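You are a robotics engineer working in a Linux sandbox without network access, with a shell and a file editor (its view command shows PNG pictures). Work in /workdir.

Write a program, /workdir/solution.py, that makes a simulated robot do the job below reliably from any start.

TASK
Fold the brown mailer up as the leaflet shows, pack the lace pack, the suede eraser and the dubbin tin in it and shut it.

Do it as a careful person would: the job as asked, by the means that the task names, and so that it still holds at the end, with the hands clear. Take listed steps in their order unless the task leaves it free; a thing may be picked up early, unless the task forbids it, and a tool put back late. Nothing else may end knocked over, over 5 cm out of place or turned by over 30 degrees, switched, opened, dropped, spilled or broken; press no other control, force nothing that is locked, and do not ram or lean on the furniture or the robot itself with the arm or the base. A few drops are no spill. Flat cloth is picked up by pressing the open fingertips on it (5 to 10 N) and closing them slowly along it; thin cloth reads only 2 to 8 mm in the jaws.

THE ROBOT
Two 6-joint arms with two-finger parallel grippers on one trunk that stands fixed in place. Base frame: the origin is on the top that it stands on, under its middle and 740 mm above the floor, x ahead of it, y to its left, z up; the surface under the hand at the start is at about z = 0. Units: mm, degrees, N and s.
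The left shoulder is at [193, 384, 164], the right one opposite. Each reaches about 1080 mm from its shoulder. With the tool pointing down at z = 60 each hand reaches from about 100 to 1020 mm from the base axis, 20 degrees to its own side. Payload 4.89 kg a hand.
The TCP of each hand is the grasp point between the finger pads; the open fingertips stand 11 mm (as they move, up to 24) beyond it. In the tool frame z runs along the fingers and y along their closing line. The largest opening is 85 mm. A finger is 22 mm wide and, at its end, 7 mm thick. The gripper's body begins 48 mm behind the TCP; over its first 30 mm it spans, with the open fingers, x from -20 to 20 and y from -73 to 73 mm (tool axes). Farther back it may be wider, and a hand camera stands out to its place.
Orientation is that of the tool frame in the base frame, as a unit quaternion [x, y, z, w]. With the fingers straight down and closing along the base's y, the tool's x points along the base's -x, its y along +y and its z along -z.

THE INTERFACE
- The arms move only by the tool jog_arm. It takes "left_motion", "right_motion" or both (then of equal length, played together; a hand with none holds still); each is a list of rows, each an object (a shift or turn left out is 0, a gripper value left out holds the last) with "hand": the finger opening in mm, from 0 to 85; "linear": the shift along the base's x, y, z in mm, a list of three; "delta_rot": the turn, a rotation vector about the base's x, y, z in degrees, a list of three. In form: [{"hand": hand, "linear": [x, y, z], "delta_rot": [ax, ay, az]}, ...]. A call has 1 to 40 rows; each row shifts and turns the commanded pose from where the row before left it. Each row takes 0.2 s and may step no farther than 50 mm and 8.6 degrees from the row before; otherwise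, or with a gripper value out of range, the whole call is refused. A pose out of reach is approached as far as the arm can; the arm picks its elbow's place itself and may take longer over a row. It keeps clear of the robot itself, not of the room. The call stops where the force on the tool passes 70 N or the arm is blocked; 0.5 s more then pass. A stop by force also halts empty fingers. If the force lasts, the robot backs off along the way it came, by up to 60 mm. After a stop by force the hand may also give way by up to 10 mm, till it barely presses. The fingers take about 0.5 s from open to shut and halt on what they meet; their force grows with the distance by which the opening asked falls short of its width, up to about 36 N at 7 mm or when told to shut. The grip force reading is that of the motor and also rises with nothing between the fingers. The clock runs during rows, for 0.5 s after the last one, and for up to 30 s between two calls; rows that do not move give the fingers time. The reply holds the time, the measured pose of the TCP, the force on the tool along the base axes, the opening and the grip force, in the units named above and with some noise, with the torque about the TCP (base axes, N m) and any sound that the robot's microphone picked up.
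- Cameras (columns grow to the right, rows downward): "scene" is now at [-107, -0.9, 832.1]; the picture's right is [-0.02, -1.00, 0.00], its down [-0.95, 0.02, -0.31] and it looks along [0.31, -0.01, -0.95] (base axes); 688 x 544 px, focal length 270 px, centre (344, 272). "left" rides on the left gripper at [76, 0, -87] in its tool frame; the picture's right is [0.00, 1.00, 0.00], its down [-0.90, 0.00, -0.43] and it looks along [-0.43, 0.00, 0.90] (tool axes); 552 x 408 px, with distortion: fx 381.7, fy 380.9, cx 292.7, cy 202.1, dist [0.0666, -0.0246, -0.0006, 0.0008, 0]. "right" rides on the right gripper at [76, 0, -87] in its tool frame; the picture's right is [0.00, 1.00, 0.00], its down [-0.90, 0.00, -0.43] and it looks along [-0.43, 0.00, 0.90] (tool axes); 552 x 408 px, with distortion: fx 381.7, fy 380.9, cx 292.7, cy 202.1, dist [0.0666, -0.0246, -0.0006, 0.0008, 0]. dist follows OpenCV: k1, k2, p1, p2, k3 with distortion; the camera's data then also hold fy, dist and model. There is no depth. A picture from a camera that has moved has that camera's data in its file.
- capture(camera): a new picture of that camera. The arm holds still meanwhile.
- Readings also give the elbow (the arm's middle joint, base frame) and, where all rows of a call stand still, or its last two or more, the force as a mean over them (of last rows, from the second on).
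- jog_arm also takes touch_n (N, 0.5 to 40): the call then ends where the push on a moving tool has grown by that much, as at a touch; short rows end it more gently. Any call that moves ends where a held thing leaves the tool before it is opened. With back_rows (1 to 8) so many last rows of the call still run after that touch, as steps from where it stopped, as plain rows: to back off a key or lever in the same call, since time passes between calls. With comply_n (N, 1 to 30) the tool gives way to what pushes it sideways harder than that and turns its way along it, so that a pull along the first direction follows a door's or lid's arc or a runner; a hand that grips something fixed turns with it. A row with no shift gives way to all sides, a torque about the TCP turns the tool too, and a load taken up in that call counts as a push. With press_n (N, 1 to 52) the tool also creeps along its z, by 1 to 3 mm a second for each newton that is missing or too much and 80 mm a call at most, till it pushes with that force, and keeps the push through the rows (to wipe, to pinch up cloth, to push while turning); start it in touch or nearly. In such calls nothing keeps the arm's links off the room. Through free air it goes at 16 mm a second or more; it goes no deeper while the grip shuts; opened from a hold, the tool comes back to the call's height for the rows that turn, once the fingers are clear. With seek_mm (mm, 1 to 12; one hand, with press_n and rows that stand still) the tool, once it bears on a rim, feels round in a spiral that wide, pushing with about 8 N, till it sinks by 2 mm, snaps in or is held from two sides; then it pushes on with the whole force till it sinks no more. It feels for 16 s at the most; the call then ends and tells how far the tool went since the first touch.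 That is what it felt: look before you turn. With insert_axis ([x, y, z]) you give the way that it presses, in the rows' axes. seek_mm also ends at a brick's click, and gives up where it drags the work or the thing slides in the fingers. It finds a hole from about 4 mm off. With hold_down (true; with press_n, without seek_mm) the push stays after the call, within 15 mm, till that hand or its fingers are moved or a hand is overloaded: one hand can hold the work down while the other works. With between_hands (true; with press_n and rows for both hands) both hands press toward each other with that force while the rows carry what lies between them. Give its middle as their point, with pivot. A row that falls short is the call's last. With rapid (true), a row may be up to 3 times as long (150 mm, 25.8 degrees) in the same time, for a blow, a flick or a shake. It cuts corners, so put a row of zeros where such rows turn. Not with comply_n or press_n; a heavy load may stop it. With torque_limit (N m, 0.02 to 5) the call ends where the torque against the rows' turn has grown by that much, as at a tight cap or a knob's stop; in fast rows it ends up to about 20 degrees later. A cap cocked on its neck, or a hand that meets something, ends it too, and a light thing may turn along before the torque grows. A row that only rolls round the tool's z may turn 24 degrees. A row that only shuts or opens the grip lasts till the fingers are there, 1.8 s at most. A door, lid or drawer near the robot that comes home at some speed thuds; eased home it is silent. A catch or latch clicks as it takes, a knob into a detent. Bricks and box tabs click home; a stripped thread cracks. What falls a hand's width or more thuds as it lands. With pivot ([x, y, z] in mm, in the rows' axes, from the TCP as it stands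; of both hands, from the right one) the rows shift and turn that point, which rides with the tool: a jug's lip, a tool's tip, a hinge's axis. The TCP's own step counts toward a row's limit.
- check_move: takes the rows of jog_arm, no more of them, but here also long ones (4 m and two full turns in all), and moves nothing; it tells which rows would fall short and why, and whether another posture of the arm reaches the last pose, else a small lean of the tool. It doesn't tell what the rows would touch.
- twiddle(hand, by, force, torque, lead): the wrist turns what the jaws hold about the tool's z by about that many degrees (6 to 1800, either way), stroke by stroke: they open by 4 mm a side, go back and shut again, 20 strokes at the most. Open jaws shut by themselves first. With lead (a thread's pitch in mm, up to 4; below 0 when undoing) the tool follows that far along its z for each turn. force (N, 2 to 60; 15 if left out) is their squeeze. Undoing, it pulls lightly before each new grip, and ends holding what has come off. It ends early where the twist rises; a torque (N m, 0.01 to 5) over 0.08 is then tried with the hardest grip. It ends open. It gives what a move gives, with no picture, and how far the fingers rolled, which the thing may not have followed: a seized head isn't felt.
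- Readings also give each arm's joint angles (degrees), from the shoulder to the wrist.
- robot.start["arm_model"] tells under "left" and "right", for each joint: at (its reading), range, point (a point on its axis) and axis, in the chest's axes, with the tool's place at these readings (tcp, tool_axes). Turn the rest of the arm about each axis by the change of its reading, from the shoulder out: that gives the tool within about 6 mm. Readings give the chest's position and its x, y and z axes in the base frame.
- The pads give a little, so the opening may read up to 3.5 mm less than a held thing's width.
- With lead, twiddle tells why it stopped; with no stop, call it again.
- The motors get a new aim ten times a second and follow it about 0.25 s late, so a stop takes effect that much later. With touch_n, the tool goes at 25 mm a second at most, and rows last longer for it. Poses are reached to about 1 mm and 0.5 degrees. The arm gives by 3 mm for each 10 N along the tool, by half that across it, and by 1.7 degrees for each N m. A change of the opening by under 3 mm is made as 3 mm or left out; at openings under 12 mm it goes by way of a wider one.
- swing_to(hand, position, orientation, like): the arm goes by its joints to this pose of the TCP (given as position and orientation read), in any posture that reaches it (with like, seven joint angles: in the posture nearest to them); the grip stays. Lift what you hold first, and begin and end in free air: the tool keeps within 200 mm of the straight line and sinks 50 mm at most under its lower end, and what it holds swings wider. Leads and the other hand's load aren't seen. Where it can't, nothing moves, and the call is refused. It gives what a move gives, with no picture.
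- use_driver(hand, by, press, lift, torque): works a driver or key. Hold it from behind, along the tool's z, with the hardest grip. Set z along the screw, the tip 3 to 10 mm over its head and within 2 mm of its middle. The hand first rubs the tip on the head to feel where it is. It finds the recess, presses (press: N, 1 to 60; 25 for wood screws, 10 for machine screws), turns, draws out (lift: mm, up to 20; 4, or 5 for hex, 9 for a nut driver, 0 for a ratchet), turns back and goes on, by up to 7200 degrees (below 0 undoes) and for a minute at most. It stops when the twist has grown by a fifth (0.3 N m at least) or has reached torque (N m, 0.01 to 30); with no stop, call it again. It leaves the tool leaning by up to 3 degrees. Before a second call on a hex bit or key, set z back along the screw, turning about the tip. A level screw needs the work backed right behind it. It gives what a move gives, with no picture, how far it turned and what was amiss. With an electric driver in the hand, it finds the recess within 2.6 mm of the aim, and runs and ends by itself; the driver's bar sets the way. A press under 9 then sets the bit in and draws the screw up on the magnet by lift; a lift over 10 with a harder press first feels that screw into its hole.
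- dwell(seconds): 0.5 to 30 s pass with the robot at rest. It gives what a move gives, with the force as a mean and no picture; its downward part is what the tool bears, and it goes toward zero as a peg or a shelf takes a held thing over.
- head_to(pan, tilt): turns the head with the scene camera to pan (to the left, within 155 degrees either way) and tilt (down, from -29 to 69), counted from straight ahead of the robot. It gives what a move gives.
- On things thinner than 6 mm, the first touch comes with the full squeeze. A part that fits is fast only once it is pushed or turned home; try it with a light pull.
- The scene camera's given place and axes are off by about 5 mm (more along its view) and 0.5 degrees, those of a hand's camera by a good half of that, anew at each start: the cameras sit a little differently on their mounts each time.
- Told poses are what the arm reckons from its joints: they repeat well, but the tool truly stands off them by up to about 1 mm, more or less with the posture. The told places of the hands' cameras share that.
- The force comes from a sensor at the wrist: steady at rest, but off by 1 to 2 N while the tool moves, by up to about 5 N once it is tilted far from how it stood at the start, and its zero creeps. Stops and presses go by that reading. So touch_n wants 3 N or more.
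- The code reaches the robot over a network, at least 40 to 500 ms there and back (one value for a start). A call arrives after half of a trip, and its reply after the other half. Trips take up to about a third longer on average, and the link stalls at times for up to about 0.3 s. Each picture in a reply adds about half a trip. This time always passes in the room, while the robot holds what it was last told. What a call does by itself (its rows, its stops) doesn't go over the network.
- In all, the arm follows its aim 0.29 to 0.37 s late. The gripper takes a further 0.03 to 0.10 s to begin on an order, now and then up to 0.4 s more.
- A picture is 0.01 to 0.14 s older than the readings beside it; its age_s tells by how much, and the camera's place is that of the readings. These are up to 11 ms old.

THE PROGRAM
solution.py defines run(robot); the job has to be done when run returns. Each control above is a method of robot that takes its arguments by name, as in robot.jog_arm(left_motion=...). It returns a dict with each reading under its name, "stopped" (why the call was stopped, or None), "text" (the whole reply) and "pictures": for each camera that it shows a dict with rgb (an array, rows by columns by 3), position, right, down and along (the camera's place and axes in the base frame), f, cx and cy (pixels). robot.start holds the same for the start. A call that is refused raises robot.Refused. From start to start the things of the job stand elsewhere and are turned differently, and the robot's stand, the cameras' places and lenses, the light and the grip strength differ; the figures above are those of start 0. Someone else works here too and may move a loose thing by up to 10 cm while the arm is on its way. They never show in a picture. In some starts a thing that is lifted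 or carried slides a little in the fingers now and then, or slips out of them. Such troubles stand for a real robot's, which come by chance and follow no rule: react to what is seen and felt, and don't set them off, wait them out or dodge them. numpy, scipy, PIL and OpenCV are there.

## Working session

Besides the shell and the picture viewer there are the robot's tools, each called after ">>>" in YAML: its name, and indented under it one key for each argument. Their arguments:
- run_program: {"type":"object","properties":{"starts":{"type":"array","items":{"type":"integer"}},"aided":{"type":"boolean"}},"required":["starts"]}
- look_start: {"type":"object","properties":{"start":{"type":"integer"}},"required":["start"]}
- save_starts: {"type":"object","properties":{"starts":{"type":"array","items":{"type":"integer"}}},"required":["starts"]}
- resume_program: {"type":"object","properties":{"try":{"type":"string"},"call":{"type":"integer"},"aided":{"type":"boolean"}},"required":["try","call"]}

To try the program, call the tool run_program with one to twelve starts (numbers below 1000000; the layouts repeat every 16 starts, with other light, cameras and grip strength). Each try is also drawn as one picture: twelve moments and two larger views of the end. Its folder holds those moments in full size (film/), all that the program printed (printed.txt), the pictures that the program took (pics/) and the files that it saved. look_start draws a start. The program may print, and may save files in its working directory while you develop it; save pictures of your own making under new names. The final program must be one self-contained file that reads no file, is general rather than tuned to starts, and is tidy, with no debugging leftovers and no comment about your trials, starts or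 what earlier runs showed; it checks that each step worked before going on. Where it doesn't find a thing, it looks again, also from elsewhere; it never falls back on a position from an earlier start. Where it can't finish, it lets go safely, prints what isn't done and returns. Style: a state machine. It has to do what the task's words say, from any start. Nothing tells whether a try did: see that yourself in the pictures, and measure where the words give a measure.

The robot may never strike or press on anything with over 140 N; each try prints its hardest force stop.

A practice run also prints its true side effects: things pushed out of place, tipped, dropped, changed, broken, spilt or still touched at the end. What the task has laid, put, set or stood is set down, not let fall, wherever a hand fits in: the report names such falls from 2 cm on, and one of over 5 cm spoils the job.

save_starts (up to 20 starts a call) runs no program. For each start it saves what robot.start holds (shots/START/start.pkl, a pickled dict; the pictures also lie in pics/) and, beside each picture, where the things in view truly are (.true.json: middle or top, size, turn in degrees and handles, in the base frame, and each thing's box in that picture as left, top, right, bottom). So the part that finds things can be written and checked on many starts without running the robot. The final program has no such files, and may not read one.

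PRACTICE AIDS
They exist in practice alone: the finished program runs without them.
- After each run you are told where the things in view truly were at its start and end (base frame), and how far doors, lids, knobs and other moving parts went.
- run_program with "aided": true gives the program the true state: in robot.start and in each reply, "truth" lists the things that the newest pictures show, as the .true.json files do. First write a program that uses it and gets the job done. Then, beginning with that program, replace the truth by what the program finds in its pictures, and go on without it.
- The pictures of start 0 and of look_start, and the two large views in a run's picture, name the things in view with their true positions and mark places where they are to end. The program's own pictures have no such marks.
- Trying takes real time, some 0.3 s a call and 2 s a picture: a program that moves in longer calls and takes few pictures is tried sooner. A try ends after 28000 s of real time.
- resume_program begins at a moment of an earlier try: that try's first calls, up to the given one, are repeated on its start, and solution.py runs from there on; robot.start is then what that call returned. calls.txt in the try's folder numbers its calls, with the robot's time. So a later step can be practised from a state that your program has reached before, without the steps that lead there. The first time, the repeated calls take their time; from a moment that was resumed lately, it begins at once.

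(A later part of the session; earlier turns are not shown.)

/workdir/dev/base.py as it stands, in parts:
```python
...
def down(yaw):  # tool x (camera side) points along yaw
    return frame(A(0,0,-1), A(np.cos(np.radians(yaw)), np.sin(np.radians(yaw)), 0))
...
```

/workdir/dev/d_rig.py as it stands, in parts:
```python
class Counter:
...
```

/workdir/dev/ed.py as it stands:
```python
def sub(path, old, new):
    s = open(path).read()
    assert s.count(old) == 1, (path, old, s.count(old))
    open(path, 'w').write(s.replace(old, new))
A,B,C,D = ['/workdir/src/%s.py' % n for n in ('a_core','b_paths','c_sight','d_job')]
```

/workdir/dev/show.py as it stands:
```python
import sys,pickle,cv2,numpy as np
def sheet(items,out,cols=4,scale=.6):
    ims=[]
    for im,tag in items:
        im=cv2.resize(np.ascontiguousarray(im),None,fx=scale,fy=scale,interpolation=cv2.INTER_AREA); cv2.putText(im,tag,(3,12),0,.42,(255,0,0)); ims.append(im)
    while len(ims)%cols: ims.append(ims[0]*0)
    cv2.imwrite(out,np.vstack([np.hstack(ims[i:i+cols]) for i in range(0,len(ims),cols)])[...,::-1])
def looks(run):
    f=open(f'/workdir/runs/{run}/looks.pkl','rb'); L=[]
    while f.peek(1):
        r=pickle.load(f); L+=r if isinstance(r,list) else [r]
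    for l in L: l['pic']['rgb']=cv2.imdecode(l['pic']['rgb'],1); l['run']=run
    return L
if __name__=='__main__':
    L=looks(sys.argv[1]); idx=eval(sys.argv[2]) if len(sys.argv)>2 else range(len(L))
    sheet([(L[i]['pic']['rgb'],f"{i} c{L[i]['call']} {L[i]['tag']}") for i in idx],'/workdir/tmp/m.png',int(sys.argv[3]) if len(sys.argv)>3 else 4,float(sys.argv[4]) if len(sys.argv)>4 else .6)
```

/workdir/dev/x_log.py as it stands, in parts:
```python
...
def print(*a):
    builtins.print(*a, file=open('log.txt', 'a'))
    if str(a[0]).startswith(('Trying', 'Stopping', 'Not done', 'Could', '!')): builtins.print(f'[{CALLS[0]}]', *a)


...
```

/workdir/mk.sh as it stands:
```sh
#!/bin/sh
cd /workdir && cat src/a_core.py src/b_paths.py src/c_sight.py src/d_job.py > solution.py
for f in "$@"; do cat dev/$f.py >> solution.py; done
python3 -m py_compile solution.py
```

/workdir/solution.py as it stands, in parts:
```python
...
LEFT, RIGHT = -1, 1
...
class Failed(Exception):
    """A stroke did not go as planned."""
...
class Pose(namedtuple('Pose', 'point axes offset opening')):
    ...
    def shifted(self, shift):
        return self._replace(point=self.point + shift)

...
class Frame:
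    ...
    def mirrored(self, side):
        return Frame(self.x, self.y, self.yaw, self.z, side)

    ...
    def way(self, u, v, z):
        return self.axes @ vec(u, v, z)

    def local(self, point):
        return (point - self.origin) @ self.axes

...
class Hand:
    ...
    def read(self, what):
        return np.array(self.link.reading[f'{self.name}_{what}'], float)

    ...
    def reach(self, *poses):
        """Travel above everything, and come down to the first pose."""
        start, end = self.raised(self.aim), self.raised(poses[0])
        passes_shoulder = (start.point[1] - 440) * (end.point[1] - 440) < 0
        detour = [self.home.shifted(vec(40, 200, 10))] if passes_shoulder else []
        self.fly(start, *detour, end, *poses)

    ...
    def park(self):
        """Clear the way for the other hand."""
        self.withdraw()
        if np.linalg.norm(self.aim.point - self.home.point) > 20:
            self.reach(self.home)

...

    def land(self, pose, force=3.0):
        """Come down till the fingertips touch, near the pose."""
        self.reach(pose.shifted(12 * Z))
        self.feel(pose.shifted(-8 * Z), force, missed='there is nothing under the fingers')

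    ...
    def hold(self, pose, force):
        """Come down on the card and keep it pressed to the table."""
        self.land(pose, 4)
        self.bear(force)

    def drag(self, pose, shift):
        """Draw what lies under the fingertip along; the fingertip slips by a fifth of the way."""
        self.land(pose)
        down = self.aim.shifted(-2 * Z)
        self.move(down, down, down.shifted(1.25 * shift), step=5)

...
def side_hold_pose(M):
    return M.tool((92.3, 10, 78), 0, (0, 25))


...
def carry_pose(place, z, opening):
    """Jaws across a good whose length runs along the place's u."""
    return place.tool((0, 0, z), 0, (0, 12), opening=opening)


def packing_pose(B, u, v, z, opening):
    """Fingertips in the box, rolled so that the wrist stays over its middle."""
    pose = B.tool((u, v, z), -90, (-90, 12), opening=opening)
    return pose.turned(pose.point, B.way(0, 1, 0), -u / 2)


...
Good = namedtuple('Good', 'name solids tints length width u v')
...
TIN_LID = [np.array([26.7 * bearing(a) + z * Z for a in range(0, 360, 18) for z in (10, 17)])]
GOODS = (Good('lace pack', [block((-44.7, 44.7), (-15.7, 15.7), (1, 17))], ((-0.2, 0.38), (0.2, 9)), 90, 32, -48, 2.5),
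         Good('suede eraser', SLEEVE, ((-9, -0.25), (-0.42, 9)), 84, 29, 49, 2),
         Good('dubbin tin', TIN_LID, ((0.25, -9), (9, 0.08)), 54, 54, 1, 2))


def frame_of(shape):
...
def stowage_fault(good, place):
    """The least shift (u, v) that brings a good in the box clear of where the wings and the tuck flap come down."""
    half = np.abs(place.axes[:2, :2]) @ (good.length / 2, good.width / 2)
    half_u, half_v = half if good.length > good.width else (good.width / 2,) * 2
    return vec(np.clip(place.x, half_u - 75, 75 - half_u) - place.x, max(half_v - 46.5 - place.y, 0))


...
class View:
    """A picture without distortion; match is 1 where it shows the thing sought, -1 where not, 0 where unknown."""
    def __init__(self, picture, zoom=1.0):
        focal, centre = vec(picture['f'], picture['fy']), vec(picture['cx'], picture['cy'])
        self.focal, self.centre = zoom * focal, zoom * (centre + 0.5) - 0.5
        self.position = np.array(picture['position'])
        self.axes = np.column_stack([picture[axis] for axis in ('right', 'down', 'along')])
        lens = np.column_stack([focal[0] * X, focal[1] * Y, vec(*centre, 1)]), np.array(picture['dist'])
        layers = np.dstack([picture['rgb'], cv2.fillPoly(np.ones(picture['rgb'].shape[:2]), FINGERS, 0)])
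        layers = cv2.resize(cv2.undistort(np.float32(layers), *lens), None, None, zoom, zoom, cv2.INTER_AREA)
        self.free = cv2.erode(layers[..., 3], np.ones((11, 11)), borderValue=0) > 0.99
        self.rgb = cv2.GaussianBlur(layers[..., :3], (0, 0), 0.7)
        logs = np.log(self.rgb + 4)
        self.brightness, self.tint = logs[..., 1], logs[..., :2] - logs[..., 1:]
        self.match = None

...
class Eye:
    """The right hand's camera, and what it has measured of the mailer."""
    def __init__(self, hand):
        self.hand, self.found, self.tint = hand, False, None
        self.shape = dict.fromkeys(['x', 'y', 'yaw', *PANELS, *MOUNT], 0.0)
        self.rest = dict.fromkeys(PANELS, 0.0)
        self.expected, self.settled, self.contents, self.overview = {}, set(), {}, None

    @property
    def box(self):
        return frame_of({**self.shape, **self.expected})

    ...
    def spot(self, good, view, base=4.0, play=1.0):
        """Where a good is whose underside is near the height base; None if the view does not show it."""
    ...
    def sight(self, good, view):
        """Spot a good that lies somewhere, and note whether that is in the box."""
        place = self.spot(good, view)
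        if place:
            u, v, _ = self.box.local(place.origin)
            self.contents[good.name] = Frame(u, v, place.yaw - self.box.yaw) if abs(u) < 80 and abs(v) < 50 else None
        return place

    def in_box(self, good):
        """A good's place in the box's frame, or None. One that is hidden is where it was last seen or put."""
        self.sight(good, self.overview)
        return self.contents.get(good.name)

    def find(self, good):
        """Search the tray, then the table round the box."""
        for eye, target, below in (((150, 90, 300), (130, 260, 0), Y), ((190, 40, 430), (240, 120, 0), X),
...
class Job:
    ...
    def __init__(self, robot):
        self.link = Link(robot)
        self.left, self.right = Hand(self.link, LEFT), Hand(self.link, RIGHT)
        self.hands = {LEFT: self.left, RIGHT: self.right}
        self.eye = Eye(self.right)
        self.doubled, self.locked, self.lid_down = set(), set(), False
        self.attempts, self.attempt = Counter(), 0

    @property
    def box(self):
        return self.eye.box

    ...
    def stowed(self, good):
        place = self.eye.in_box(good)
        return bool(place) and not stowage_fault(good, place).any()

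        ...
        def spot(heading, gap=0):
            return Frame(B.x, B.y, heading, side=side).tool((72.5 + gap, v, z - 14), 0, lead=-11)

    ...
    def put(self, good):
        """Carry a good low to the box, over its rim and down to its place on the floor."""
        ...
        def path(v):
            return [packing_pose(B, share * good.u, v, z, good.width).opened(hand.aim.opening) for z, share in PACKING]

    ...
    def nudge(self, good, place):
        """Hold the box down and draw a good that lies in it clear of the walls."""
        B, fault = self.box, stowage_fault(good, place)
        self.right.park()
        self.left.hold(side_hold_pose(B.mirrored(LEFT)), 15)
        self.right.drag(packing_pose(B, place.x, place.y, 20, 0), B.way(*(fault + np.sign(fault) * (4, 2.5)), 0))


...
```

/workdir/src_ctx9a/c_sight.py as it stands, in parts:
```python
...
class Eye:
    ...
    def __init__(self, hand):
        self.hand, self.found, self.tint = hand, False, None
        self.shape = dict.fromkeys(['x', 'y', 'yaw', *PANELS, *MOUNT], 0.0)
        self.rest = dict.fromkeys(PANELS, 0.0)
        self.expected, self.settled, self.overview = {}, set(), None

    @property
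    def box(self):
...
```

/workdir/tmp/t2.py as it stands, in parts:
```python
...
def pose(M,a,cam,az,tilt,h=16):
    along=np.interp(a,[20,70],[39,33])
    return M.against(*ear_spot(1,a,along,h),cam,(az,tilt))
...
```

```bash
cd /workdir; python3 - <<'E'
exec(open('/workdir/dev/ed.py').read())
sub(A,'''    def land(self, pose, force=3.0):
        """Come down till the fingertips touch, near the pose."""
        self.reach(pose.shifted(12 * Z))''','''    def land(self, pose, force=3.0, above=12):
        """Come down till the fingertips touch, near the pose."""
        self.reach(pose.shifted(above * Z))''')
sub(A,'''    def drag(self, pose, shift):
        """Draw what lies under the fingertip along; the fingertip slips by a fifth of the way."""
        self.land(pose)''','''    def drag(self, pose, shift, above=12):
        """Draw what lies under the fingertip along; the fingertip slips by a fifth of the way."""
        self.land(pose, above=above)''')
sub(C,'''         Good('dubbin tin', TIN_LID, ((0.25, -9), (9, 0.08)), 54, 54, 1, 2))
''','''         Good('dubbin tin', TIN_LID, ((0.25, -9), (9, 0.08)), 54, 54, 1, 2))
BARE_METAL = (-0.3, -0.4), (-0.03, -0.08)
''')
sub(C,'''        self.expected, self.settled, self.contents, self.overview = {}, set(), {}, None
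''','''        self.expected, self.settled, self.overview = {}, set(), None
        self.contents, self.lost = {}, set()
''')
sub(C,'''        """A good's place in the box's frame, or None. One that is hidden is where it was last seen or put."""
        self.sight(good, self.overview)
''','''        """A good's place in the box's frame, or None.

        One that is hidden is where it was last seen or put; one that is lost may be lying upside down."""
        if not self.sight(good, self.overview) and good.name in self.lost:
            self.sight(good._replace(tints=BARE_METAL), self.overview)
''')
sub(C,'''                return place
        raise Failed(f'the {good.name} is not in sight')''','''                return place
        self.lost.add(good.name)
        raise Failed(f'the {good.name} is not in sight')''')
sub(C,'''        self.rgb = cv2.GaussianBlur(layers[..., :3], (0, 0), 0.7)
        logs = np.log(self.rgb + 4)
''','''        logs = np.log(cv2.GaussianBlur(layers[..., :3], (0, 0), 0.7) + 4)
''')
sub(D,'''        self.attempts, self.attempt = Counter(), 0
''','''        self.attempts, self.attempt, self.nudges = Counter(), 0, Counter()
''')
sub(D,'''        place = self.eye.in_box(good)
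        return bool(place) and not stowage_fault(good, place).any()''','''        """Whether a good is in the box, and as clear of the walls as it will come."""
        place = self.eye.in_box(good)
        return bool(place) and (self.nudges[good.name] >= 4 or not stowage_fault(good, place).any())''')
sub(D,'''        """Hold the box down and draw a good that lies in it clear of the walls."""
        B, fault = self.box, stowage_fault(good, place)
        self.right.park()
        self.left.hold(side_hold_pose(B.mirrored(LEFT)), 15)
        self.right.drag(packing_pose(B, place.x, place.y, 20, 0), B.way(*(fault + np.sign(fault) * (4, 2.5)), 0))''','''        """Hold the box down and draw a good that lies in it, perhaps on another, clear of the walls."""
        B, fault = self.box, stowage_fault(good, place)
        self.nudges[good.name] += 1
        self.right.park()
        self.left.hold(side_hold_pose(B.mirrored(LEFT)), 15)
        self.right.drag(packing_pose(B, place.x, place.y, 20, 0), B.way(*(fault + np.sign(fault) * (4, 2.5)), 0), 28)''')
E
./mk.sh; python3 - <<'E'
import sys; sys.path.insert(0,'/workdir/dev'); sys.path.insert(0,'/workdir')
from show import *
import solution as S, glob, os
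def eye(l):
    e=S.Eye(None); vars(e).update(l['eye']); e.overview=S.View(l['pic']); e.lost={'dubbin tin'}; return e
L=looks('060_start174')
for l in L[38:]:
    if l['eye']['overview'] if 'overview' in l['eye'] else True:
        e=eye(l); p=e.spot(S.GOODS[2]._replace(tints=S.BARE_METAL),e.overview)
        print(l['call'],p and e.box.local(p.origin).round(1))
    if l['call']>452: break
# false positives
n=0
for r in sorted(glob.glob('/workdir/runs/0[56][08]_start*')):
    r=os.path.basename(r)
    if not os.path.exists(f'/workdir/runs/{r}/looks.pkl') or r.endswith('174'): continue
    for l in looks(r):
        if l['tag'].startswith('pack') and l['zoom']==1 and l['pic']['position'][2]>430 and 'eye' in l:
            e=eye(l); p=e.spot(S.GOODS[2]._replace(tints=S.BARE_METAL),e.overview); n+=1
            if p: print(r,l['call'],e.box.local(p.origin).round(0))
print(n)
E
```

```text
432 [ -3.4 -20.8   0. ]
435 None
437 None
439 [ -1.8 -22.8   0. ]
441 [ -3.7 -21.1   0. ]
444 None
446 None
448 [ -2.2 -22.5   0. ]
450 [ -3.4 -20.6   0. ]
453 NoneTraceback (most recent call last):
  File "<stdin>", line 18, in <module>
KeyError: 'zoom'
```

```bash
cd /workdir; python3 - <<'E'
import sys; sys.path.insert(0,'/workdir/dev'); sys.path.insert(0,'/workdir')
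from show import *
import solution as S, glob, os
def eye(l):
    e=S.Eye(None); vars(e).update(l['eye']); e.overview=S.View(l['pic']); e.lost={'dubbin tin'}; return e
n=0
for r in sorted(glob.glob('/workdir/runs/05[78]_start*')+glob.glob('/workdir/runs/060_start*')):
    r=os.path.basename(r)
    if not os.path.exists(f'/workdir/runs/{r}/looks.pkl') or r.endswith('174'): continue
    for l in looks(r):
        if l['tag'].startswith('pack') and l.get('zoom')==1 and l['pic']['position'][2]>430 and 'eye' in l:
            e=eye(l); p=e.spot(S.GOODS[2]._replace(tints=S.BARE_METAL),e.overview); n+=1
            if p: print(r,l['call'],e.box.local(p.origin).round(0))
print(n)
E
./mk.sh x_log
```

```text
185
```

>>> run_program:
  starts: [200,201,202,203,204,205,206,207,208,209,210,211]

```text
start 200: the program ran to its end; ended at 1212 s after 482 calls; force stops 0; side effects: none; picture: runs/061_start200/film.png
truly, at the start (base frame, mm): brown mailer middle [174.0, -50.0, 2.0], turned -82.0 degrees; lace pack middle [148.0, 282.0, 12.0], turned -91.0 degrees; brown mailer inside top [177.0, -50.0, 3.0], turned -82.0 degrees; suede eraser middle [92.0, 280.0, 12.0], turned -86.0 degrees; dubbin tin middle [24.0, 279.0, 13.0], turned -89.0 degrees; door lever middle [664.0, 661.0, 281.0], turned to -0.0 degrees (shut 0.0, open 40.0); mailer leaflet middle [603.0, -7.0, 133.0], turned -97.0 degrees; brown mailer tuck flap middle [431.0, -14.0, 2.0], turned to -0.0 degrees (shut 90.0, open 0.0); brown mailer left lid wing middle [333.0, 78.0, 2.0], turned to 0.0 degrees (shut 90.0, open 0.0); brown mailer lid middle [348.0, -26.0, 2.0], turned to -0.0 degrees (shut 90.0, open 0.0); brown mailer right lid wing middle [362.0, -130.0, 2.0], turned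 to 0.0 degrees (shut 90.0, open 0.0); brown mailer left back ear middle [245.0, 69.0, 2.0], turned to 0.0 degrees (shut 90.0, open 0.0); brown mailer back wall middle [262.0, -38.0, 2.0], turned to -0.0 degrees (shut 90.0, open 0.0); orange t-shirt middle [351.0, 300.0, 30.0], its own corners (two of the hem, then the upper outer ends) [[274.0, 321.0, 2.0], [340.0, 271.0, 4.0], [339.0, 214.0, 1.0], [296.0, 389.0, 1.0]], the middle of its top edge [450.0, 275.0, 9.0], 18% lying open; brown mailer right back ear middle [275.0, -145.0, 2.0], turned to 0.0 degrees (shut 90.0, open 0.0); brown mailer left outer wall middle [156.0, 75.0, 2.0], turned to -0.0 degrees (shut 90.0, open 0.0)
truly, at the end (base frame, mm): orange t-shirt middle [351.0, 300.0, 30.0], its own corners (two of the hem, then the upper outer ends) [[274.0, 321.0, 2.0], [340.0, 271.0, 4.0], [339.0, 214.0, 1.0], [296.0, 389.0, 1.0]], the middle of its top edge [450.0, 275.0, 9.0], 18% lying open; brown mailer left wall top middle [303.0, 64.0, 77.0], turned to 88.0 degrees (shut 90.0, open 0.0); brown mailer left outer wall middle [303.0, 68.0, 39.0], turned to 89.6 degrees (shut 90.0, open 0.0); yellow t-shirt middle [317.0, -507.0, 30.0], its own corners (two of the hem, then the upper outer ends) [[283.0, -579.0, 2.0], [343.0, -523.0, 4.0], [399.0, -533.0, 1.0], [220.0, -545.0, 1.0]], the middle of its top edge [359.0, -414.0, 9.0], 18% lying open; brown mailer left inner wall middle [304.0, 60.0, 40.0], turned to 91.4 degrees (shut 90.0, open 0.0); brown mailer right wall top middle [327.0, -105.0, 77.0], turned to 89.3 degrees (shut 90.0, open 0.0); brown mailer lid middle [315.0, -20.0, 74.0], turned to 91.5 degrees (shut 90.0, open 0.0); brown mailer right outer wall middle [327.0, -108.0, 39.0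], turned to 89.6 degrees (shut 90.0, open 0.0); brown mailer right lid wing middle [328.0, -96.0, 47.0], turned to 89.7 degrees (shut 90.0, open 0.0); brown mailer right inner wall middle [326.0, -101.0, 40.0], turned to 90.2 degrees (shut 90.0, open 0.0); brown mailer back wall middle [365.0, -13.0, 39.0], turned to 91.0 degrees (shut 90.0, open 0.0); brown mailer tuck flap middle [267.0, -27.0, 38.0], turned to 88.2 degrees (shut 90.0, open 0.0); brown mailer front wall middle [264.0, -27.0, 39.0], turned to 89.3 degrees (shut 90.0, open 0.0); folded blue t-shirt middle [571.0, -503.0, 31.0], turned -89.0 degrees; folded teal t-shirt middle [579.0, -498.0, 10.0], turned -91.0 degrees; goods tray middle [80.0, 280.0, 6.0], turned -89.0 degrees
truly, parts that move: door lever turns from 0 (shut) to 40 (open) degrees: -0 at the start, -0 to -0 on the way, -0 at the end; brown mailer tuck flap turns from 90 (shut) to 0 (open) degrees: -0 at the start, -0.8 to 117.4 on the way, 88.2 at the end; brown mailer left lid wing turns from 90 (shut) to 0 (open) degrees: 0 at the start, 0 to 172 on the way, 89.5 at the end; brown mailer lid turns from 90 (shut) to 0 (open) degrees: -0 at the start, -16.2 to 91.5 on the way, 91.5 at the end; brown mailer right lid wing turns from 90 (shut) to 0 (open) degrees: 0 at the start, 0 to 172 on the way, 89.7 at the end; brown mailer left back ear turns from 90 (shut) to 0 (open) degrees: 0 at the start, -31.4 to 90 on the way, 89.5 at the end; brown mailer back wall turns from 90 (shut) to 0 (open) degrees: -0 at the start, -0 to 150 on the way, 91 at the end; brown mailer right back ear turns from 90 (shut) to 0 (open) degrees: 0 at the start, -31.4 to 164 on the way, 89.5 at the end
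[477] !   lid z 74.4
[481] !   repeats {'lift the lid off the table': 2, 'make room round the mailer': 3, 'lock the right wall': 2}

start 201: the program ran to its end; ended at 1084 s after 443 calls; force stops 0; side effects: none; picture: runs/061_start201/film.png
truly, at the start (base frame, mm): brown mailer middle [150.0, -106.0, 2.0], turned -107.0 degrees; lace pack middle [159.0, 259.0, 12.0], turned -78.0 degrees; brown mailer inside top [154.0, -107.0, 3.0], turned -107.0 degrees; suede eraser middle [105.0, 246.0, 12.0], turned -73.0 degrees; dubbin tin middle [39.0, 229.0, 13.0], turned -76.0 degrees; mailer leaflet middle [566.0, 18.0, 133.0], turned -85.0 degrees; orange t-shirt middle [351.0, 300.0, 30.0], its own corners (two of the hem, then the upper outer ends) [[274.0, 321.0, 2.0], [340.0, 271.0, 4.0], [339.0, 214.0, 1.0], [296.0, 389.0, 1.0]], the middle of its top edge [450.0, 275.0, 9.0], 18% lying open; brown mailer left lid wing middle [348.0, -55.0, 2.0], turned to 0.0 degrees (shut 90.0, open 0.0); brown mailer left back ear middle [265.0, -27.0, 2.0], turned to 0.0 degrees (shut 90.0, open 0.0); brown mailer left inner wall middle [209.0, 93.0, 2.0], turned to 0.0 degrees (shut 90.0, open 0.0); brown mailer left wall top middle [198.0, 54.0, 2.0], turned to 0.0 degrees (shut 90.0, open 0.0); brown mailer left outer wall middle [186.0, 15.0, 2.0], turned to -0.0 degrees (shut 90.0, open 0.0); brown mailer lid middle [319.0, -156.0, 2.0], turned to -0.0 degrees (shut 90.0, open 0.0); brown mailer tuck flap middle [400.0, -180.0, 2.0], turned to -0.0 degrees (shut 90.0, open 0.0); brown mailer back wall middle [236.0, -131.0, 2.0], turned to -0.0 degrees (shut 90.0, open 0.0); brown mailer left front ear middle [97.0, 23.0, 2.0], turned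 to -0.0 degrees (shut 90.0, open 0.0)
truly, at the end (base frame, mm): orange t-shirt middle [351.0, 300.0, 30.0], its own corners (two of the hem, then the upper outer ends) [[274.0, 321.0, 2.0], [340.0, 271.0, 4.0], [339.0, 214.0, 1.0], [296.0, 389.0, 1.0]], the middle of its top edge [450.0, 275.0, 9.0], 18% lying open; brown mailer left wall top middle [303.0, 63.0, 77.0], turned to 89.6 degrees (shut 90.0, open 0.0); brown mailer left outer wall middle [302.0, 66.0, 39.0], turned to 89.6 degrees (shut 90.0, open 0.0); yellow t-shirt middle [317.0, -507.0, 30.0], its own corners (two of the hem, then the upper outer ends) [[283.0, -579.0, 2.0], [343.0, -523.0, 4.0], [399.0, -533.0, 1.0], [220.0, -545.0, 1.0]], the middle of its top edge [359.0, -414.0, 9.0], 18% lying open; brown mailer left inner wall middle [303.0, 59.0, 40.0], turned to 89.8 degrees (shut 90.0, open 0.0); brown mailer right wall top middle [325.0, -106.0, 76.0], turned to 91.6 degrees (shut 90.0, open 0.0); brown mailer lid middle [314.0, -22.0, 74.0], turned to 91.5 degrees (shut 90.0, open 0.0); brown mailer right outer wall middle [325.0, -110.0, 39.0], turned to 89.6 degrees (shut 90.0, open 0.0); brown mailer right lid wing middle [326.0, -98.0, 47.0], turned to 89.6 degrees (shut 90.0, open 0.0); brown mailer right inner wall middle [324.0, -103.0, 40.0], turned to 87.9 degrees (shut 90.0, open 0.0); brown mailer back wall middle [364.0, -15.0, 39.0], turned to 91.0 degrees (shut 90.0, open 0.0); mailer leaflet middle [566.0, 18.0, 133.0], turned -85.0 degrees; brown mailer tuck flap middle [265.0, -28.0, 38.0], turned to 88.2 degrees (shut 90.0, open 0.0); brown mailer front wall middle [262.0, -29.0, 39.0], turned to 89.3 degrees (shut 90.0, open 0.0); folded blue t-shirt middle [571.0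, -503.0, 31.0], turned -89.0 degrees; goods tray middle [93.0, 243.0, 6.0], turned -76.0 degrees
truly, parts that move: brown mailer left lid wing turns from 90 (shut) to 0 (open) degrees: 0 at the start, -0.1 to 172 on the way, 89.6 at the end; brown mailer left back ear turns from 90 (shut) to 0 (open) degrees: 0 at the start, -29.7 to 90 on the way, 89.5 at the end; brown mailer left inner wall turns from 90 (shut) to 0 (open) degrees: 0 at the start, 0 to 109.6 on the way, 89.8 at the end; brown mailer left wall top turns from 90 (shut) to 0 (open) degrees: 0 at the start, 0 to 95 on the way, 89.6 at the end; brown mailer left outer wall turns from 90 (shut) to 0 (open) degrees: -0 at the start, -0.2 to 90.3 on the way, 89.6 at the end; brown mailer lid turns from 90 (shut) to 0 (open) degrees: -0 at the start, -16.4 to 91.5 on the way, 91.5 at the end; brown mailer tuck flap turns from 90 (shut) to 0 (open) degrees: -0 at the start, -5.5 to 118.2 on the way, 88.2 at the end; brown mailer back wall turns from 90 (shut) to 0 (open) degrees: -0 at the start, -0 to 149.7 on the way, 91 at the end
[438] !   lid z 74.7
[442] !   repeats {'lift the lid off the table': 2, 'make room round the mailer': 2}

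start 202: the program ran to its end; ended at 1132 s after 453 calls; force stops 0; side effects: none; picture: runs/061_start202/film.png
truly, at the start (base frame, mm): brown mailer middle [101.0, -147.0, 2.0], turned -99.0 degrees; lace pack middle [164.0, 253.0, 12.0], turned -97.0 degrees; brown mailer inside top [105.0, -148.0, 3.0], turned -99.0 degrees; suede eraser middle [109.0, 258.0, 12.0], turned -92.0 degrees; mailer leaflet middle [597.0, -6.0, 133.0], turned -84.0 degrees; orange t-shirt middle [351.0, 300.0, 30.0], its own corners (two of the hem, then the upper outer ends) [[274.0, 321.0, 2.0], [340.0, 271.0, 4.0], [339.0, 214.0, 1.0], [296.0, 389.0, 1.0]], the middle of its top edge [450.0, 275.0, 9.0], 18% lying open; brown mailer left lid wing middle [291.0, -73.0, 2.0], turned to 0.0 degrees (shut 90.0, open 0.0); brown mailer left back ear middle [205.0, -55.0, 2.0], turned to 0.0 degrees (shut 90.0, open 0.0); brown mailer tuck flap middle [358.0, -189.0, 2.0], turned to -0.0 degrees (shut 90.0, open 0.0); brown mailer left inner wall middle [134.0, 57.0, 2.0], turned to 0.0 degrees (shut 90.0, open 0.0); brown mailer lid middle [275.0, -176.0, 2.0], turned to -0.0 degrees (shut 90.0, open 0.0); brown mailer left wall top middle [128.0, 17.0, 2.0], turned to 0.0 degrees (shut 90.0, open 0.0); brown mailer left outer wall middle [121.0, -23.0, 2.0], turned to -0.0 degrees (shut 90.0, open 0.0); brown mailer back wall middle [189.0, -162.0, 2.0], turned to -0.0 degrees (shut 90.0, open 0.0); door middle [664.0, 950.0, 259.0], turned to 0.0 degrees (shut 0.0, open 100.0)
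truly, at the end (base frame, mm): orange t-shirt middle [351.0, 300.0, 30.0], its own corners (two of the hem, then the upper outer ends) [[274.0, 321.0, 2.0], [340.0, 271.0, 4.0], [339.0, 214.0, 1.0], [296.0, 389.0, 1.0]], the middle of its top edge [450.0, 275.0, 9.0], 18% lying open; brown mailer left wall top middle [310.0, 63.0, 77.0], turned to 87.6 degrees (shut 90.0, open 0.0); brown mailer left outer wall middle [309.0, 67.0, 39.0], turned to 89.6 degrees (shut 90.0, open 0.0); brown mailer left inner wall middle [310.0, 60.0, 40.0], turned to 91.8 degrees (shut 90.0, open 0.0); yellow t-shirt middle [317.0, -507.0, 30.0], its own corners (two of the hem, then the upper outer ends) [[283.0, -579.0, 2.0], [343.0, -523.0, 4.0], [399.0, -533.0, 1.0], [220.0, -545.0, 1.0]], the middle of its top edge [359.0, -414.0, 9.0], 18% lying open; brown mailer right wall top middle [331.0, -106.0, 77.0], turned to 90.7 degrees (shut 90.0, open 0.0); brown mailer lid middle [321.0, -21.0, 74.0], turned to 91.5 degrees (shut 90.0, open 0.0); brown mailer right outer wall middle [332.0, -109.0, 39.0], turned to 89.6 degrees (shut 90.0, open 0.0); brown mailer right lid wing middle [333.0, -98.0, 47.0], turned to 89.2 degrees (shut 90.0, open 0.0); brown mailer back wall middle [371.0, -15.0, 39.0], turned to 91.0 degrees (shut 90.0, open 0.0); brown mailer tuck flap middle [272.0, -27.0, 38.0], turned to 88.2 degrees (shut 90.0, open 0.0); brown mailer front wall middle [269.0, -28.0, 39.0], turned to 89.3 degrees (shut 90.0, open 0.0); folded blue t-shirt middle [571.0, -503.0, 31.0], turned -89.0 degrees; goods tray middle [97.0, 259.0, 6.0], turned -95.0 degrees; folded teal t-shirt middle [579.0, -498.0, 10.0], turned -91.0 degrees; mailer leaflet middle [597.0, -6.0, 133.0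], turned -84.0 degrees
truly, parts that move: brown mailer left lid wing turns from 90 (shut) to 0 (open) degrees: 0 at the start, 0 to 172 on the way, 90 at the end; brown mailer left back ear turns from 90 (shut) to 0 (open) degrees: 0 at the start, -32.6 to 90 on the way, 89.5 at the end; brown mailer tuck flap turns from 90 (shut) to 0 (open) degrees: -0 at the start, -0.5 to 118.5 on the way, 88.2 at the end; brown mailer left inner wall turns from 90 (shut) to 0 (open) degrees: 0 at the start, 0 to 109.3 on the way, 91.8 at the end; brown mailer lid turns from 90 (shut) to 0 (open) degrees: -0 at the start, -15.5 to 91.5 on the way, 91.5 at the end; brown mailer left wall top turns from 90 (shut) to 0 (open) degrees: 0 at the start, -0.1 to 90.7 on the way, 87.6 at the end; brown mailer left outer wall turns from 90 (shut) to 0 (open) degrees: -0 at the start, -0.2 to 90.3 on the way, 89.6 at the end; brown mailer back wall turns from 90 (shut) to 0 (open) degrees: -0 at the start, -0 to 150.1 on the way, 91 at the end
[448] !   lid z 74.3
[452] !   repeats {'make room round the mailer': 3}

start 203: the program ran to its end; ended at 1174 s after 435 calls; force stops 0; side effects: none; picture: runs/061_start203/film.png
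truly, at the start (base frame, mm): brown mailer middle [130.0, -126.0, 2.0], turned -83.0 degrees; lace pack middle [156.0, 244.0, 12.0], turned -106.0 degrees; suede eraser middle [102.0, 258.0, 12.0], turned -101.0 degrees; dubbin tin middle [36.0, 274.0, 13.0], turned -104.0 degrees; orange t-shirt middle [351.0, 300.0, 30.0], its own corners (two of the hem, then the upper outer ends) [[274.0, 321.0, 2.0], [340.0, 271.0, 4.0], [339.0, 214.0, 1.0], [296.0, 389.0, 1.0]], the middle of its top edge [450.0, 275.0, 9.0], 18% lying open; mailer leaflet middle [532.0, -146.0, 133.0], turned -90.0 degrees; brown mailer tuck flap middle [388.0, -94.0, 2.0], turned to -0.0 degrees (shut 90.0, open 0.0); door lever middle [664.0, 661.0, 281.0], turned to -0.0 degrees (shut 0.0, open 40.0); brown mailer lid middle [305.0, -104.0, 2.0], turned to -0.0 degrees (shut 90.0, open 0.0); brown mailer left back ear middle [203.0, -8.0, 2.0], turned to 0.0 degrees (shut 90.0, open 0.0); brown mailer back wall middle [218.0, -115.0, 2.0], turned to -0.0 degrees (shut 90.0, open 0.0); brown mailer right lid wing middle [317.0, -208.0, 2.0], turned to 0.0 degrees (shut 90.0, open 0.0); goods tray middle [90.0, 261.0, 6.0], turned -104.0 degrees
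truly, at the end (base frame, mm): orange t-shirt middle [351.0, 300.0, 30.0], its own corners (two of the hem, then the upper outer ends) [[274.0, 321.0, 2.0], [340.0, 271.0, 4.0], [339.0, 214.0, 1.0], [296.0, 389.0, 1.0]], the middle of its top edge [450.0, 275.0, 9.0], 18% lying open; yellow t-shirt middle [317.0, -507.0, 30.0], its own corners (two of the hem, then the upper outer ends) [[283.0, -579.0, 2.0], [343.0, -523.0, 4.0], [399.0, -533.0, 1.0], [220.0, -545.0, 1.0]], the middle of its top edge [359.0, -414.0, 9.0], 18% lying open; brown mailer right wall top middle [326.0, -106.0, 76.0], turned to 92.7 degrees (shut 90.0, open 0.0); mailer leaflet middle [532.0, -146.0, 133.0], turned -90.0 degrees; brown mailer lid middle [315.0, -22.0, 74.0], turned to 91.5 degrees (shut 90.0, open 0.0); brown mailer right outer wall middle [326.0, -110.0, 39.0], turned to 89.6 degrees (shut 90.0, open 0.0); brown mailer right lid wing middle [327.0, -98.0, 47.0], turned to 90.7 degrees (shut 90.0, open 0.0); brown mailer tuck flap middle [267.0, -28.0, 38.0], turned to 88.2 degrees (shut 90.0, open 0.0); brown mailer front wall middle [264.0, -28.0, 39.0], turned to 89.3 degrees (shut 90.0, open 0.0); folded blue t-shirt middle [571.0, -503.0, 31.0], turned -89.0 degrees; goods tray middle [90.0, 261.0, 6.0], turned -104.0 degrees; folded teal t-shirt middle [579.0, -498.0, 10.0], turned -91.0 degrees
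truly, parts that move: brown mailer tuck flap turns from 90 (shut) to 0 (open) degrees: -0 at the start, -0.7 to 117.5 on the way, 88.2 at the end; door lever turns from 0 (shut) to 40 (open) degrees: -0 at the start, -0 to -0 on the way, -0 at the end; brown mailer lid turns from 90 (shut) to 0 (open) degrees: -0 at the start, -17 to 91.5 on the way, 91.5 at the end; brown mailer left back ear turns from 90 (shut) to 0 (open) degrees: 0 at the start, -35.6 to 89.6 on the way, 89.5 at the end; brown mailer back wall turns from 90 (shut) to 0 (open) degrees: -0 at the start, -0 to 150.5 on the way, 91 at the end; brown mailer right lid wing turns from 90 (shut) to 0 (open) degrees: 0 at the start, 0 to 172 on the way, 90.7 at the end; brown mailer right back ear turns from 90 (shut) to 0 (open) degrees: 0 at the start, -35.6 to 166.1 on the way, 89.5 at the end; brown mailer left outer wall turns from 90 (shut) to 0 (open) degrees: -0 at the start, -0.2 to 90 on the way, 89.6 at the end
[430] !   lid z 74.1
[434] !   repeats {'lift the lid off the table': 2}

start 204: the program ran to its end; ended at 1145 s after 475 calls; force stops 0; side effects: none; picture: runs/061_start204/film.png
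truly, at the start (base frame, mm): brown mailer middle [170.0, -10.0, 2.0], turned -122.0 degrees; lace pack middle [164.0, 280.0, 12.0], turned -87.0 degrees; brown mailer inside top [174.0, -12.0, 3.0], turned -122.0 degrees; suede eraser middle [108.0, 275.0, 12.0], turned -82.0 degrees; dubbin tin middle [40.0, 268.0, 13.0], turned -85.0 degrees; door lever middle [664.0, 661.0, 281.0], turned to -0.0 degrees (shut 0.0, open 40.0); mailer leaflet middle [597.0, -64.0, 133.0], turned -84.0 degrees; brown mailer left lid wing middle [374.0, -13.0, 2.0], turned to 0.0 degrees (shut 90.0, open 0.0); brown mailer left back ear middle [301.0, 36.0, 2.0], turned to 0.0 degrees (shut 90.0, open 0.0); brown mailer tuck flap middle [391.0, -147.0, 2.0], turned to -0.0 degrees (shut 90.0, open 0.0); brown mailer lid middle [320.0, -103.0, 2.0], turned to -0.0 degrees (shut 90.0, open 0.0); door middle [664.0, 950.0, 259.0], turned to 0.0 degrees (shut 0.0, open 100.0); brown mailer left inner wall middle [279.0, 166.0, 2.0], turned to 0.0 degrees (shut 90.0, open 0.0); brown mailer left wall top middle [258.0, 132.0, 2.0], turned to 0.0 degrees (shut 90.0, open 0.0); brown mailer left outer wall middle [236.0, 97.0, 2.0], turned to -0.0 degrees (shut 90.0, open 0.0); orange t-shirt middle [351.0, 300.0, 30.0], its own corners (two of the hem, then the upper outer ends) [[274.0, 321.0, 2.0], [340.0, 271.0, 4.0], [339.0, 214.0, 1.0], [296.0, 389.0, 1.0]], the middle of its top edge [450.0, 275.0, 9.0], 18% lying open
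truly, at the end (base frame, mm): orange t-shirt middle [351.0, 300.0, 30.0], its own corners (two of the hem, then the upper outer ends) [[274.0, 321.0, 2.0], [340.0, 271.0, 4.0], [339.0, 214.0, 1.0], [296.0, 389.0, 1.0]], the middle of its top edge [450.0, 275.0, 9.0], 18% lying open; brown mailer left wall top middle [305.0, 63.0, 77.0], turned to 88.8 degrees (shut 90.0, open 0.0); brown mailer left lid wing middle [309.0, 56.0, 47.0], turned to 89.2 degrees (shut 90.0, open 0.0); brown mailer left outer wall middle [305.0, 67.0, 39.0], turned to 89.6 degrees (shut 90.0, open 0.0); yellow t-shirt middle [317.0, -507.0, 30.0], its own corners (two of the hem, then the upper outer ends) [[283.0, -579.0, 2.0], [343.0, -523.0, 4.0], [399.0, -533.0, 1.0], [220.0, -545.0, 1.0]], the middle of its top edge [359.0, -414.0, 9.0], 18% lying open; brown mailer right wall top middle [326.0, -106.0, 77.0], turned to 90.9 degrees (shut 90.0, open 0.0); brown mailer lid middle [316.0, -21.0, 74.0], turned to 91.5 degrees (shut 90.0, open 0.0); brown mailer right outer wall middle [327.0, -109.0, 39.0], turned to 89.6 degrees (shut 90.0, open 0.0); brown mailer right lid wing middle [328.0, -98.0, 47.0], turned to 89.2 degrees (shut 90.0, open 0.0); brown mailer right inner wall middle [326.0, -102.0, 40.0], turned to 88.6 degrees (shut 90.0, open 0.0); brown mailer tuck flap middle [267.0, -27.0, 38.0], turned to 88.2 degrees (shut 90.0, open 0.0); brown mailer front wall middle [264.0, -28.0, 39.0], turned to 89.3 degrees (shut 90.0, open 0.0); folded blue t-shirt middle [571.0, -503.0, 31.0], turned -89.0 degrees; goods tray middle [96.0, 274.0, 6.0], turned -85.0 degrees; folded teal t-shirt middle [579.0, -498.0, 10.0], turned -91.0 degrees; mailer leaflet middle [597.0, -64.0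, 133.0], turned -84.0 degrees
truly, parts that move: door lever turns from 0 (shut) to 40 (open) degrees: -0 at the start, -0 to -0 on the way, -0 at the end; brown mailer left lid wing turns from 90 (shut) to 0 (open) degrees: 0 at the start, -0.1 to 171.9 on the way, 89.2 at the end; brown mailer left back ear turns from 90 (shut) to 0 (open) degrees: 0 at the start, -31.9 to 90 on the way, 89.5 at the end; brown mailer tuck flap turns from 90 (shut) to 0 (open) degrees: -0 at the start, -0.8 to 117.4 on the way, 88.2 at the end; brown mailer lid turns from 90 (shut) to 0 (open) degrees: -0 at the start, -17 to 91.5 on the way, 91.5 at the end; door turns from 0 (shut) to 100 (open) degrees: 0 at the start, 0 to 0 on the way, 0 at the end; brown mailer left inner wall turns from 90 (shut) to 0 (open) degrees: 0 at the start, -0.1 to 109.3 on the way, 90.7 at the end; brown mailer left wall top turns from 90 (shut) to 0 (open) degrees: 0 at the start, -0.1 to 94.8 on the way, 88.8 at the end
[470] !   lid z 74.6
[474] !   repeats {'lift the lid off the table': 2, 'make room round the mailer': 3}

start 205: the program ran to its end; ended at 1045 s after 442 calls; force stops 0; side effects: none; picture: runs/061_start205/film.png
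truly, at the start (base frame, mm): brown mailer middle [145.0, -105.0, 2.0], turned -70.0 degrees; lace pack middle [195.0, 245.0, 12.0], turned -86.0 degrees; brown mailer inside top [149.0, -104.0, 3.0], turned -70.0 degrees; suede eraser middle [139.0, 240.0, 12.0], turned -81.0 degrees; dubbin tin middle [72.0, 233.0, 13.0], turned -84.0 degrees; mailer leaflet middle [546.0, -118.0, 133.0], turned -82.0 degrees; brown mailer tuck flap middle [389.0, -16.0, 2.0], turned to -0.0 degrees (shut 90.0, open 0.0); brown mailer lid middle [311.0, -45.0, 2.0], turned to -0.0 degrees (shut 90.0, open 0.0); brown mailer right lid wing middle [346.0, -143.0, 2.0], turned to 0.0 degrees (shut 90.0, open 0.0); brown mailer left lid wing middle [273.0, 53.0, 2.0], turned to 0.0 degrees (shut 90.0, open 0.0); orange t-shirt middle [351.0, 300.0, 30.0], its own corners (two of the hem, then the upper outer ends) [[274.0, 321.0, 2.0], [340.0, 271.0, 4.0], [339.0, 214.0, 1.0], [296.0, 389.0, 1.0]], the middle of its top edge [450.0, 275.0, 9.0], 18% lying open; brown mailer back wall middle [229.0, -75.0, 2.0], turned to -0.0 degrees (shut 90.0, open 0.0); brown mailer right back ear middle [264.0, -176.0, 2.0], turned to 0.0 degrees (shut 90.0, open 0.0); brown mailer left back ear middle [190.0, 26.0, 2.0], turned to 0.0 degrees (shut 90.0, open 0.0)
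truly, at the end (base frame, mm): orange t-shirt middle [351.0, 300.0, 30.0], its own corners (two of the hem, then the upper outer ends) [[274.0, 321.0, 2.0], [340.0, 271.0, 4.0], [339.0, 214.0, 1.0], [296.0, 389.0, 1.0]], the middle of its top edge [450.0, 275.0, 9.0], 18% lying open; brown mailer left wall top middle [306.0, 64.0, 77.0], turned to 87.0 degrees (shut 90.0, open 0.0); brown mailer left outer wall middle [306.0, 67.0, 39.0], turned to 89.6 degrees (shut 90.0, open 0.0); yellow t-shirt middle [317.0, -507.0, 30.0], its own corners (two of the hem, then the upper outer ends) [[283.0, -579.0, 2.0], [343.0, -523.0, 4.0], [399.0, -533.0, 1.0], [220.0, -545.0, 1.0]], the middle of its top edge [359.0, -414.0, 9.0], 18% lying open; brown mailer left inner wall middle [307.0, 60.0, 40.0], turned to 92.4 degrees (shut 90.0, open 0.0); brown mailer right wall top middle [328.0, -105.0, 77.0], turned to 89.4 degrees (shut 90.0, open 0.0); brown mailer lid middle [318.0, -21.0, 74.0], turned to 91.5 degrees (shut 90.0, open 0.0); brown mailer right outer wall middle [329.0, -108.0, 39.0], turned to 89.6 degrees (shut 90.0, open 0.0); brown mailer right lid wing middle [330.0, -97.0, 47.0], turned to 89.2 degrees (shut 90.0, open 0.0); mailer leaflet middle [546.0, -118.0, 133.0], turned -82.0 degrees; brown mailer back wall middle [368.0, -14.0, 39.0], turned to 91.0 degrees (shut 90.0, open 0.0); goods tray middle [126.0, 239.0, 6.0], turned -84.0 degrees; brown mailer tuck flap middle [269.0, -27.0, 38.0], turned to 88.2 degrees (shut 90.0, open 0.0); brown mailer front wall middle [266.0, -27.0, 39.0], turned to 89.3 degrees (shut 90.0, open 0.0); folded blue t-shirt middle [571.0, -503.0, 31.0], turned -89.0 degrees; folded teal t-shirt middle [579.0, -498.0,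 10.0], turned -91.0 degrees
truly, parts that move: brown mailer tuck flap turns from 90 (shut) to 0 (open) degrees: -0 at the start, -0.5 to 118.5 on the way, 88.2 at the end; brown mailer lid turns from 90 (shut) to 0 (open) degrees: -0 at the start, -16.9 to 91.5 on the way, 91.5 at the end; brown mailer right lid wing turns from 90 (shut) to 0 (open) degrees: 0 at the start, 0 to 172 on the way, 89.2 at the end; brown mailer left lid wing turns from 90 (shut) to 0 (open) degrees: 0 at the start, -0.1 to 172 on the way, 89.2 at the end; brown mailer back wall turns from 90 (shut) to 0 (open) degrees: -0 at the start, -0 to 149.8 on the way, 91 at the end; brown mailer right back ear turns from 90 (shut) to 0 (open) degrees: 0 at the start, -29.7 to 163.1 on the way, 89.5 at the end; brown mailer left back ear turns from 90 (shut) to 0 (open) degrees: 0 at the start, -29.7 to 90 on the way, 89.5 at the end; brown mailer left outer wall turns from 90 (shut) to 0 (open) degrees: -0 at the start, -0.2 to 90.3 on the way, 89.6 at the end
[437] !   lid z 74.3
[441] !   repeats {'lift the lid off the table': 2, 'make room round the mailer': 2}

start 206: the program ran to its end; ended at 1075 s after 459 calls; force stops 0; side effects: none; picture: runs/061_start206/film.png
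truly, at the start (base frame, mm): brown mailer middle [147.0, -128.0, 2.0], turned -128.0 degrees; lace pack middle [189.0, 243.0, 12.0], turned -92.0 degrees; brown mailer inside top [150.0, -131.0, 3.0], turned -128.0 degrees; suede eraser middle [133.0, 243.0, 12.0], turned -87.0 degrees; dubbin tin middle [65.0, 243.0, 13.0], turned -90.0 degrees; door lever middle [664.0, 661.0, 281.0], turned to -0.0 degrees (shut 0.0, open 40.0); mailer leaflet middle [569.0, -101.0, 133.0], turned -93.0 degrees; orange t-shirt middle [351.0, 300.0, 30.0], its own corners (two of the hem, then the upper outer ends) [[274.0, 321.0, 2.0], [340.0, 271.0, 4.0], [339.0, 214.0, 1.0], [296.0, 389.0, 1.0]], the middle of its top edge [450.0, 275.0, 9.0], 18% lying open; brown mailer left lid wing middle [350.0, -152.0, 2.0], turned to 0.0 degrees (shut 90.0, open 0.0); brown mailer left inner wall middle [273.0, 35.0, 2.0], turned to 0.0 degrees (shut 90.0, open 0.0); brown mailer left back ear middle [282.0, -96.0, 2.0], turned to 0.0 degrees (shut 90.0, open 0.0); brown mailer left wall top middle [249.0, 4.0, 2.0], turned to 0.0 degrees (shut 90.0, open 0.0); brown mailer left outer wall middle [224.0, -29.0, 2.0], turned to -0.0 degrees (shut 90.0, open 0.0); brown mailer lid middle [287.0, -236.0, 2.0], turned to -0.0 degrees (shut 90.0, open 0.0)
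truly, at the end (base frame, mm): orange t-shirt middle [351.0, 300.0, 30.0], its own corners (two of the hem, then the upper outer ends) [[274.0, 321.0, 2.0], [340.0, 271.0, 4.0], [339.0, 214.0, 1.0], [296.0, 389.0, 1.0]], the middle of its top edge [450.0, 275.0, 9.0], 18% lying open; brown mailer left wall top middle [304.0, 64.0, 77.0], turned to 88.4 degrees (shut 90.0, open 0.0); brown mailer left lid wing middle [308.0, 56.0, 47.0], turned to 89.3 degrees (shut 90.0, open 0.0); brown mailer left outer wall middle [304.0, 67.0, 39.0], turned to 89.6 degrees (shut 90.0, open 0.0); yellow t-shirt middle [317.0, -507.0, 30.0], its own corners (two of the hem, then the upper outer ends) [[283.0, -579.0, 2.0], [343.0, -523.0, 4.0], [399.0, -533.0, 1.0], [220.0, -545.0, 1.0]], the middle of its top edge [359.0, -414.0, 9.0], 18% lying open; brown mailer right wall top middle [326.0, -105.0, 77.0], turned to 88.9 degrees (shut 90.0, open 0.0); brown mailer lid middle [315.0, -21.0, 74.0], turned to 91.5 degrees (shut 90.0, open 0.0); brown mailer right outer wall middle [326.0, -108.0, 39.0], turned to 89.6 degrees (shut 90.0, open 0.0); brown mailer right lid wing middle [328.0, -97.0, 47.0], turned to 89.2 degrees (shut 90.0, open 0.0); brown mailer right inner wall middle [326.0, -101.0, 40.0], turned to 90.5 degrees (shut 90.0, open 0.0); goods tray middle [121.0, 244.0, 6.0], turned -90.0 degrees; brown mailer tuck flap middle [267.0, -27.0, 38.0], turned to 88.2 degrees (shut 90.0, open 0.0); brown mailer front wall middle [264.0, -27.0, 39.0], turned to 89.3 degrees (shut 90.0, open 0.0); mailer leaflet middle [569.0, -101.0, 133.0], turned -93.0 degrees; folded blue t-shirt middle [571.0, -503.0, 31.0], turned -89.0 degrees; folded teal t-shirt middle [579.0, -498.0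, 10.0], turned -91.0 degrees
truly, parts that move: door lever turns from 0 (shut) to 40 (open) degrees: -0 at the start, -0 to -0 on the way, -0 at the end; brown mailer left lid wing turns from 90 (shut) to 0 (open) degrees: 0 at the start, 0 to 172 on the way, 89.3 at the end; brown mailer left inner wall turns from 90 (shut) to 0 (open) degrees: 0 at the start, -0.1 to 107.4 on the way, 91 at the end; brown mailer left back ear turns from 90 (shut) to 0 (open) degrees: 0 at the start, -31.1 to 90 on the way, 89.5 at the end; brown mailer left wall top turns from 90 (shut) to 0 (open) degrees: 0 at the start, 0 to 91.4 on the way, 88.4 at the end; brown mailer left outer wall turns from 90 (shut) to 0 (open) degrees: -0 at the start, -0.2 to 90.3 on the way, 89.6 at the end; brown mailer lid turns from 90 (shut) to 0 (open) degrees: -0 at the start, -17 to 91.5 on the way, 91.5 at the end; brown mailer back wall turns from 90 (shut) to 0 (open) degrees: -0 at the start, -0 to 150.1 on the way, 91 at the end
[454] !   lid z 74.5
[458] !   repeats {'make room round the mailer': 3}

start 207: the program ran to its end; ended at 1219 s after 458 calls; force stops 0; side effects: none; picture: runs/061_start207/film.png
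truly, at the start (base frame, mm): brown mailer middle [165.0, -76.0, 2.0], turned -104.0 degrees; lace pack middle [183.0, 271.0, 12.0], turned -88.0 degrees; brown mailer inside top [169.0, -77.0, 3.0], turned -104.0 degrees; suede eraser middle [127.0, 267.0, 12.0], turned -83.0 degrees; dubbin tin middle [59.0, 262.0, 13.0], turned -86.0 degrees; mailer leaflet middle [562.0, -31.0, 133.0], turned -86.0 degrees; brown mailer left lid wing middle [361.0, -18.0, 2.0], turned to 0.0 degrees (shut 90.0, open 0.0); brown mailer tuck flap middle [417.0, -140.0, 2.0], turned to -0.0 degrees (shut 90.0, open 0.0); orange t-shirt middle [351.0, 300.0, 30.0], its own corners (two of the hem, then the upper outer ends) [[274.0, 321.0, 2.0], [340.0, 271.0, 4.0], [339.0, 214.0, 1.0], [296.0, 389.0, 1.0]], the middle of its top edge [450.0, 275.0, 9.0], 18% lying open; brown mailer lid middle [336.0, -120.0, 2.0], turned to -0.0 degrees (shut 90.0, open 0.0); brown mailer left back ear middle [277.0, 7.0, 2.0], turned to 0.0 degrees (shut 90.0, open 0.0); brown mailer back wall middle [252.0, -98.0, 2.0], turned to -0.0 degrees (shut 90.0, open 0.0); brown mailer left wall top middle [207.0, 86.0, 2.0], turned to 0.0 degrees (shut 90.0, open 0.0); brown mailer left outer wall middle [196.0, 46.0, 2.0], turned to -0.0 degrees (shut 90.0, open 0.0); brown mailer left inner wall middle [216.0, 124.0, 2.0], turned to 0.0 degrees (shut 90.0, open 0.0); brown mailer right lid wing middle [309.0, -221.0, 2.0], turned to 0.0 degrees (shut 90.0, open 0.0)
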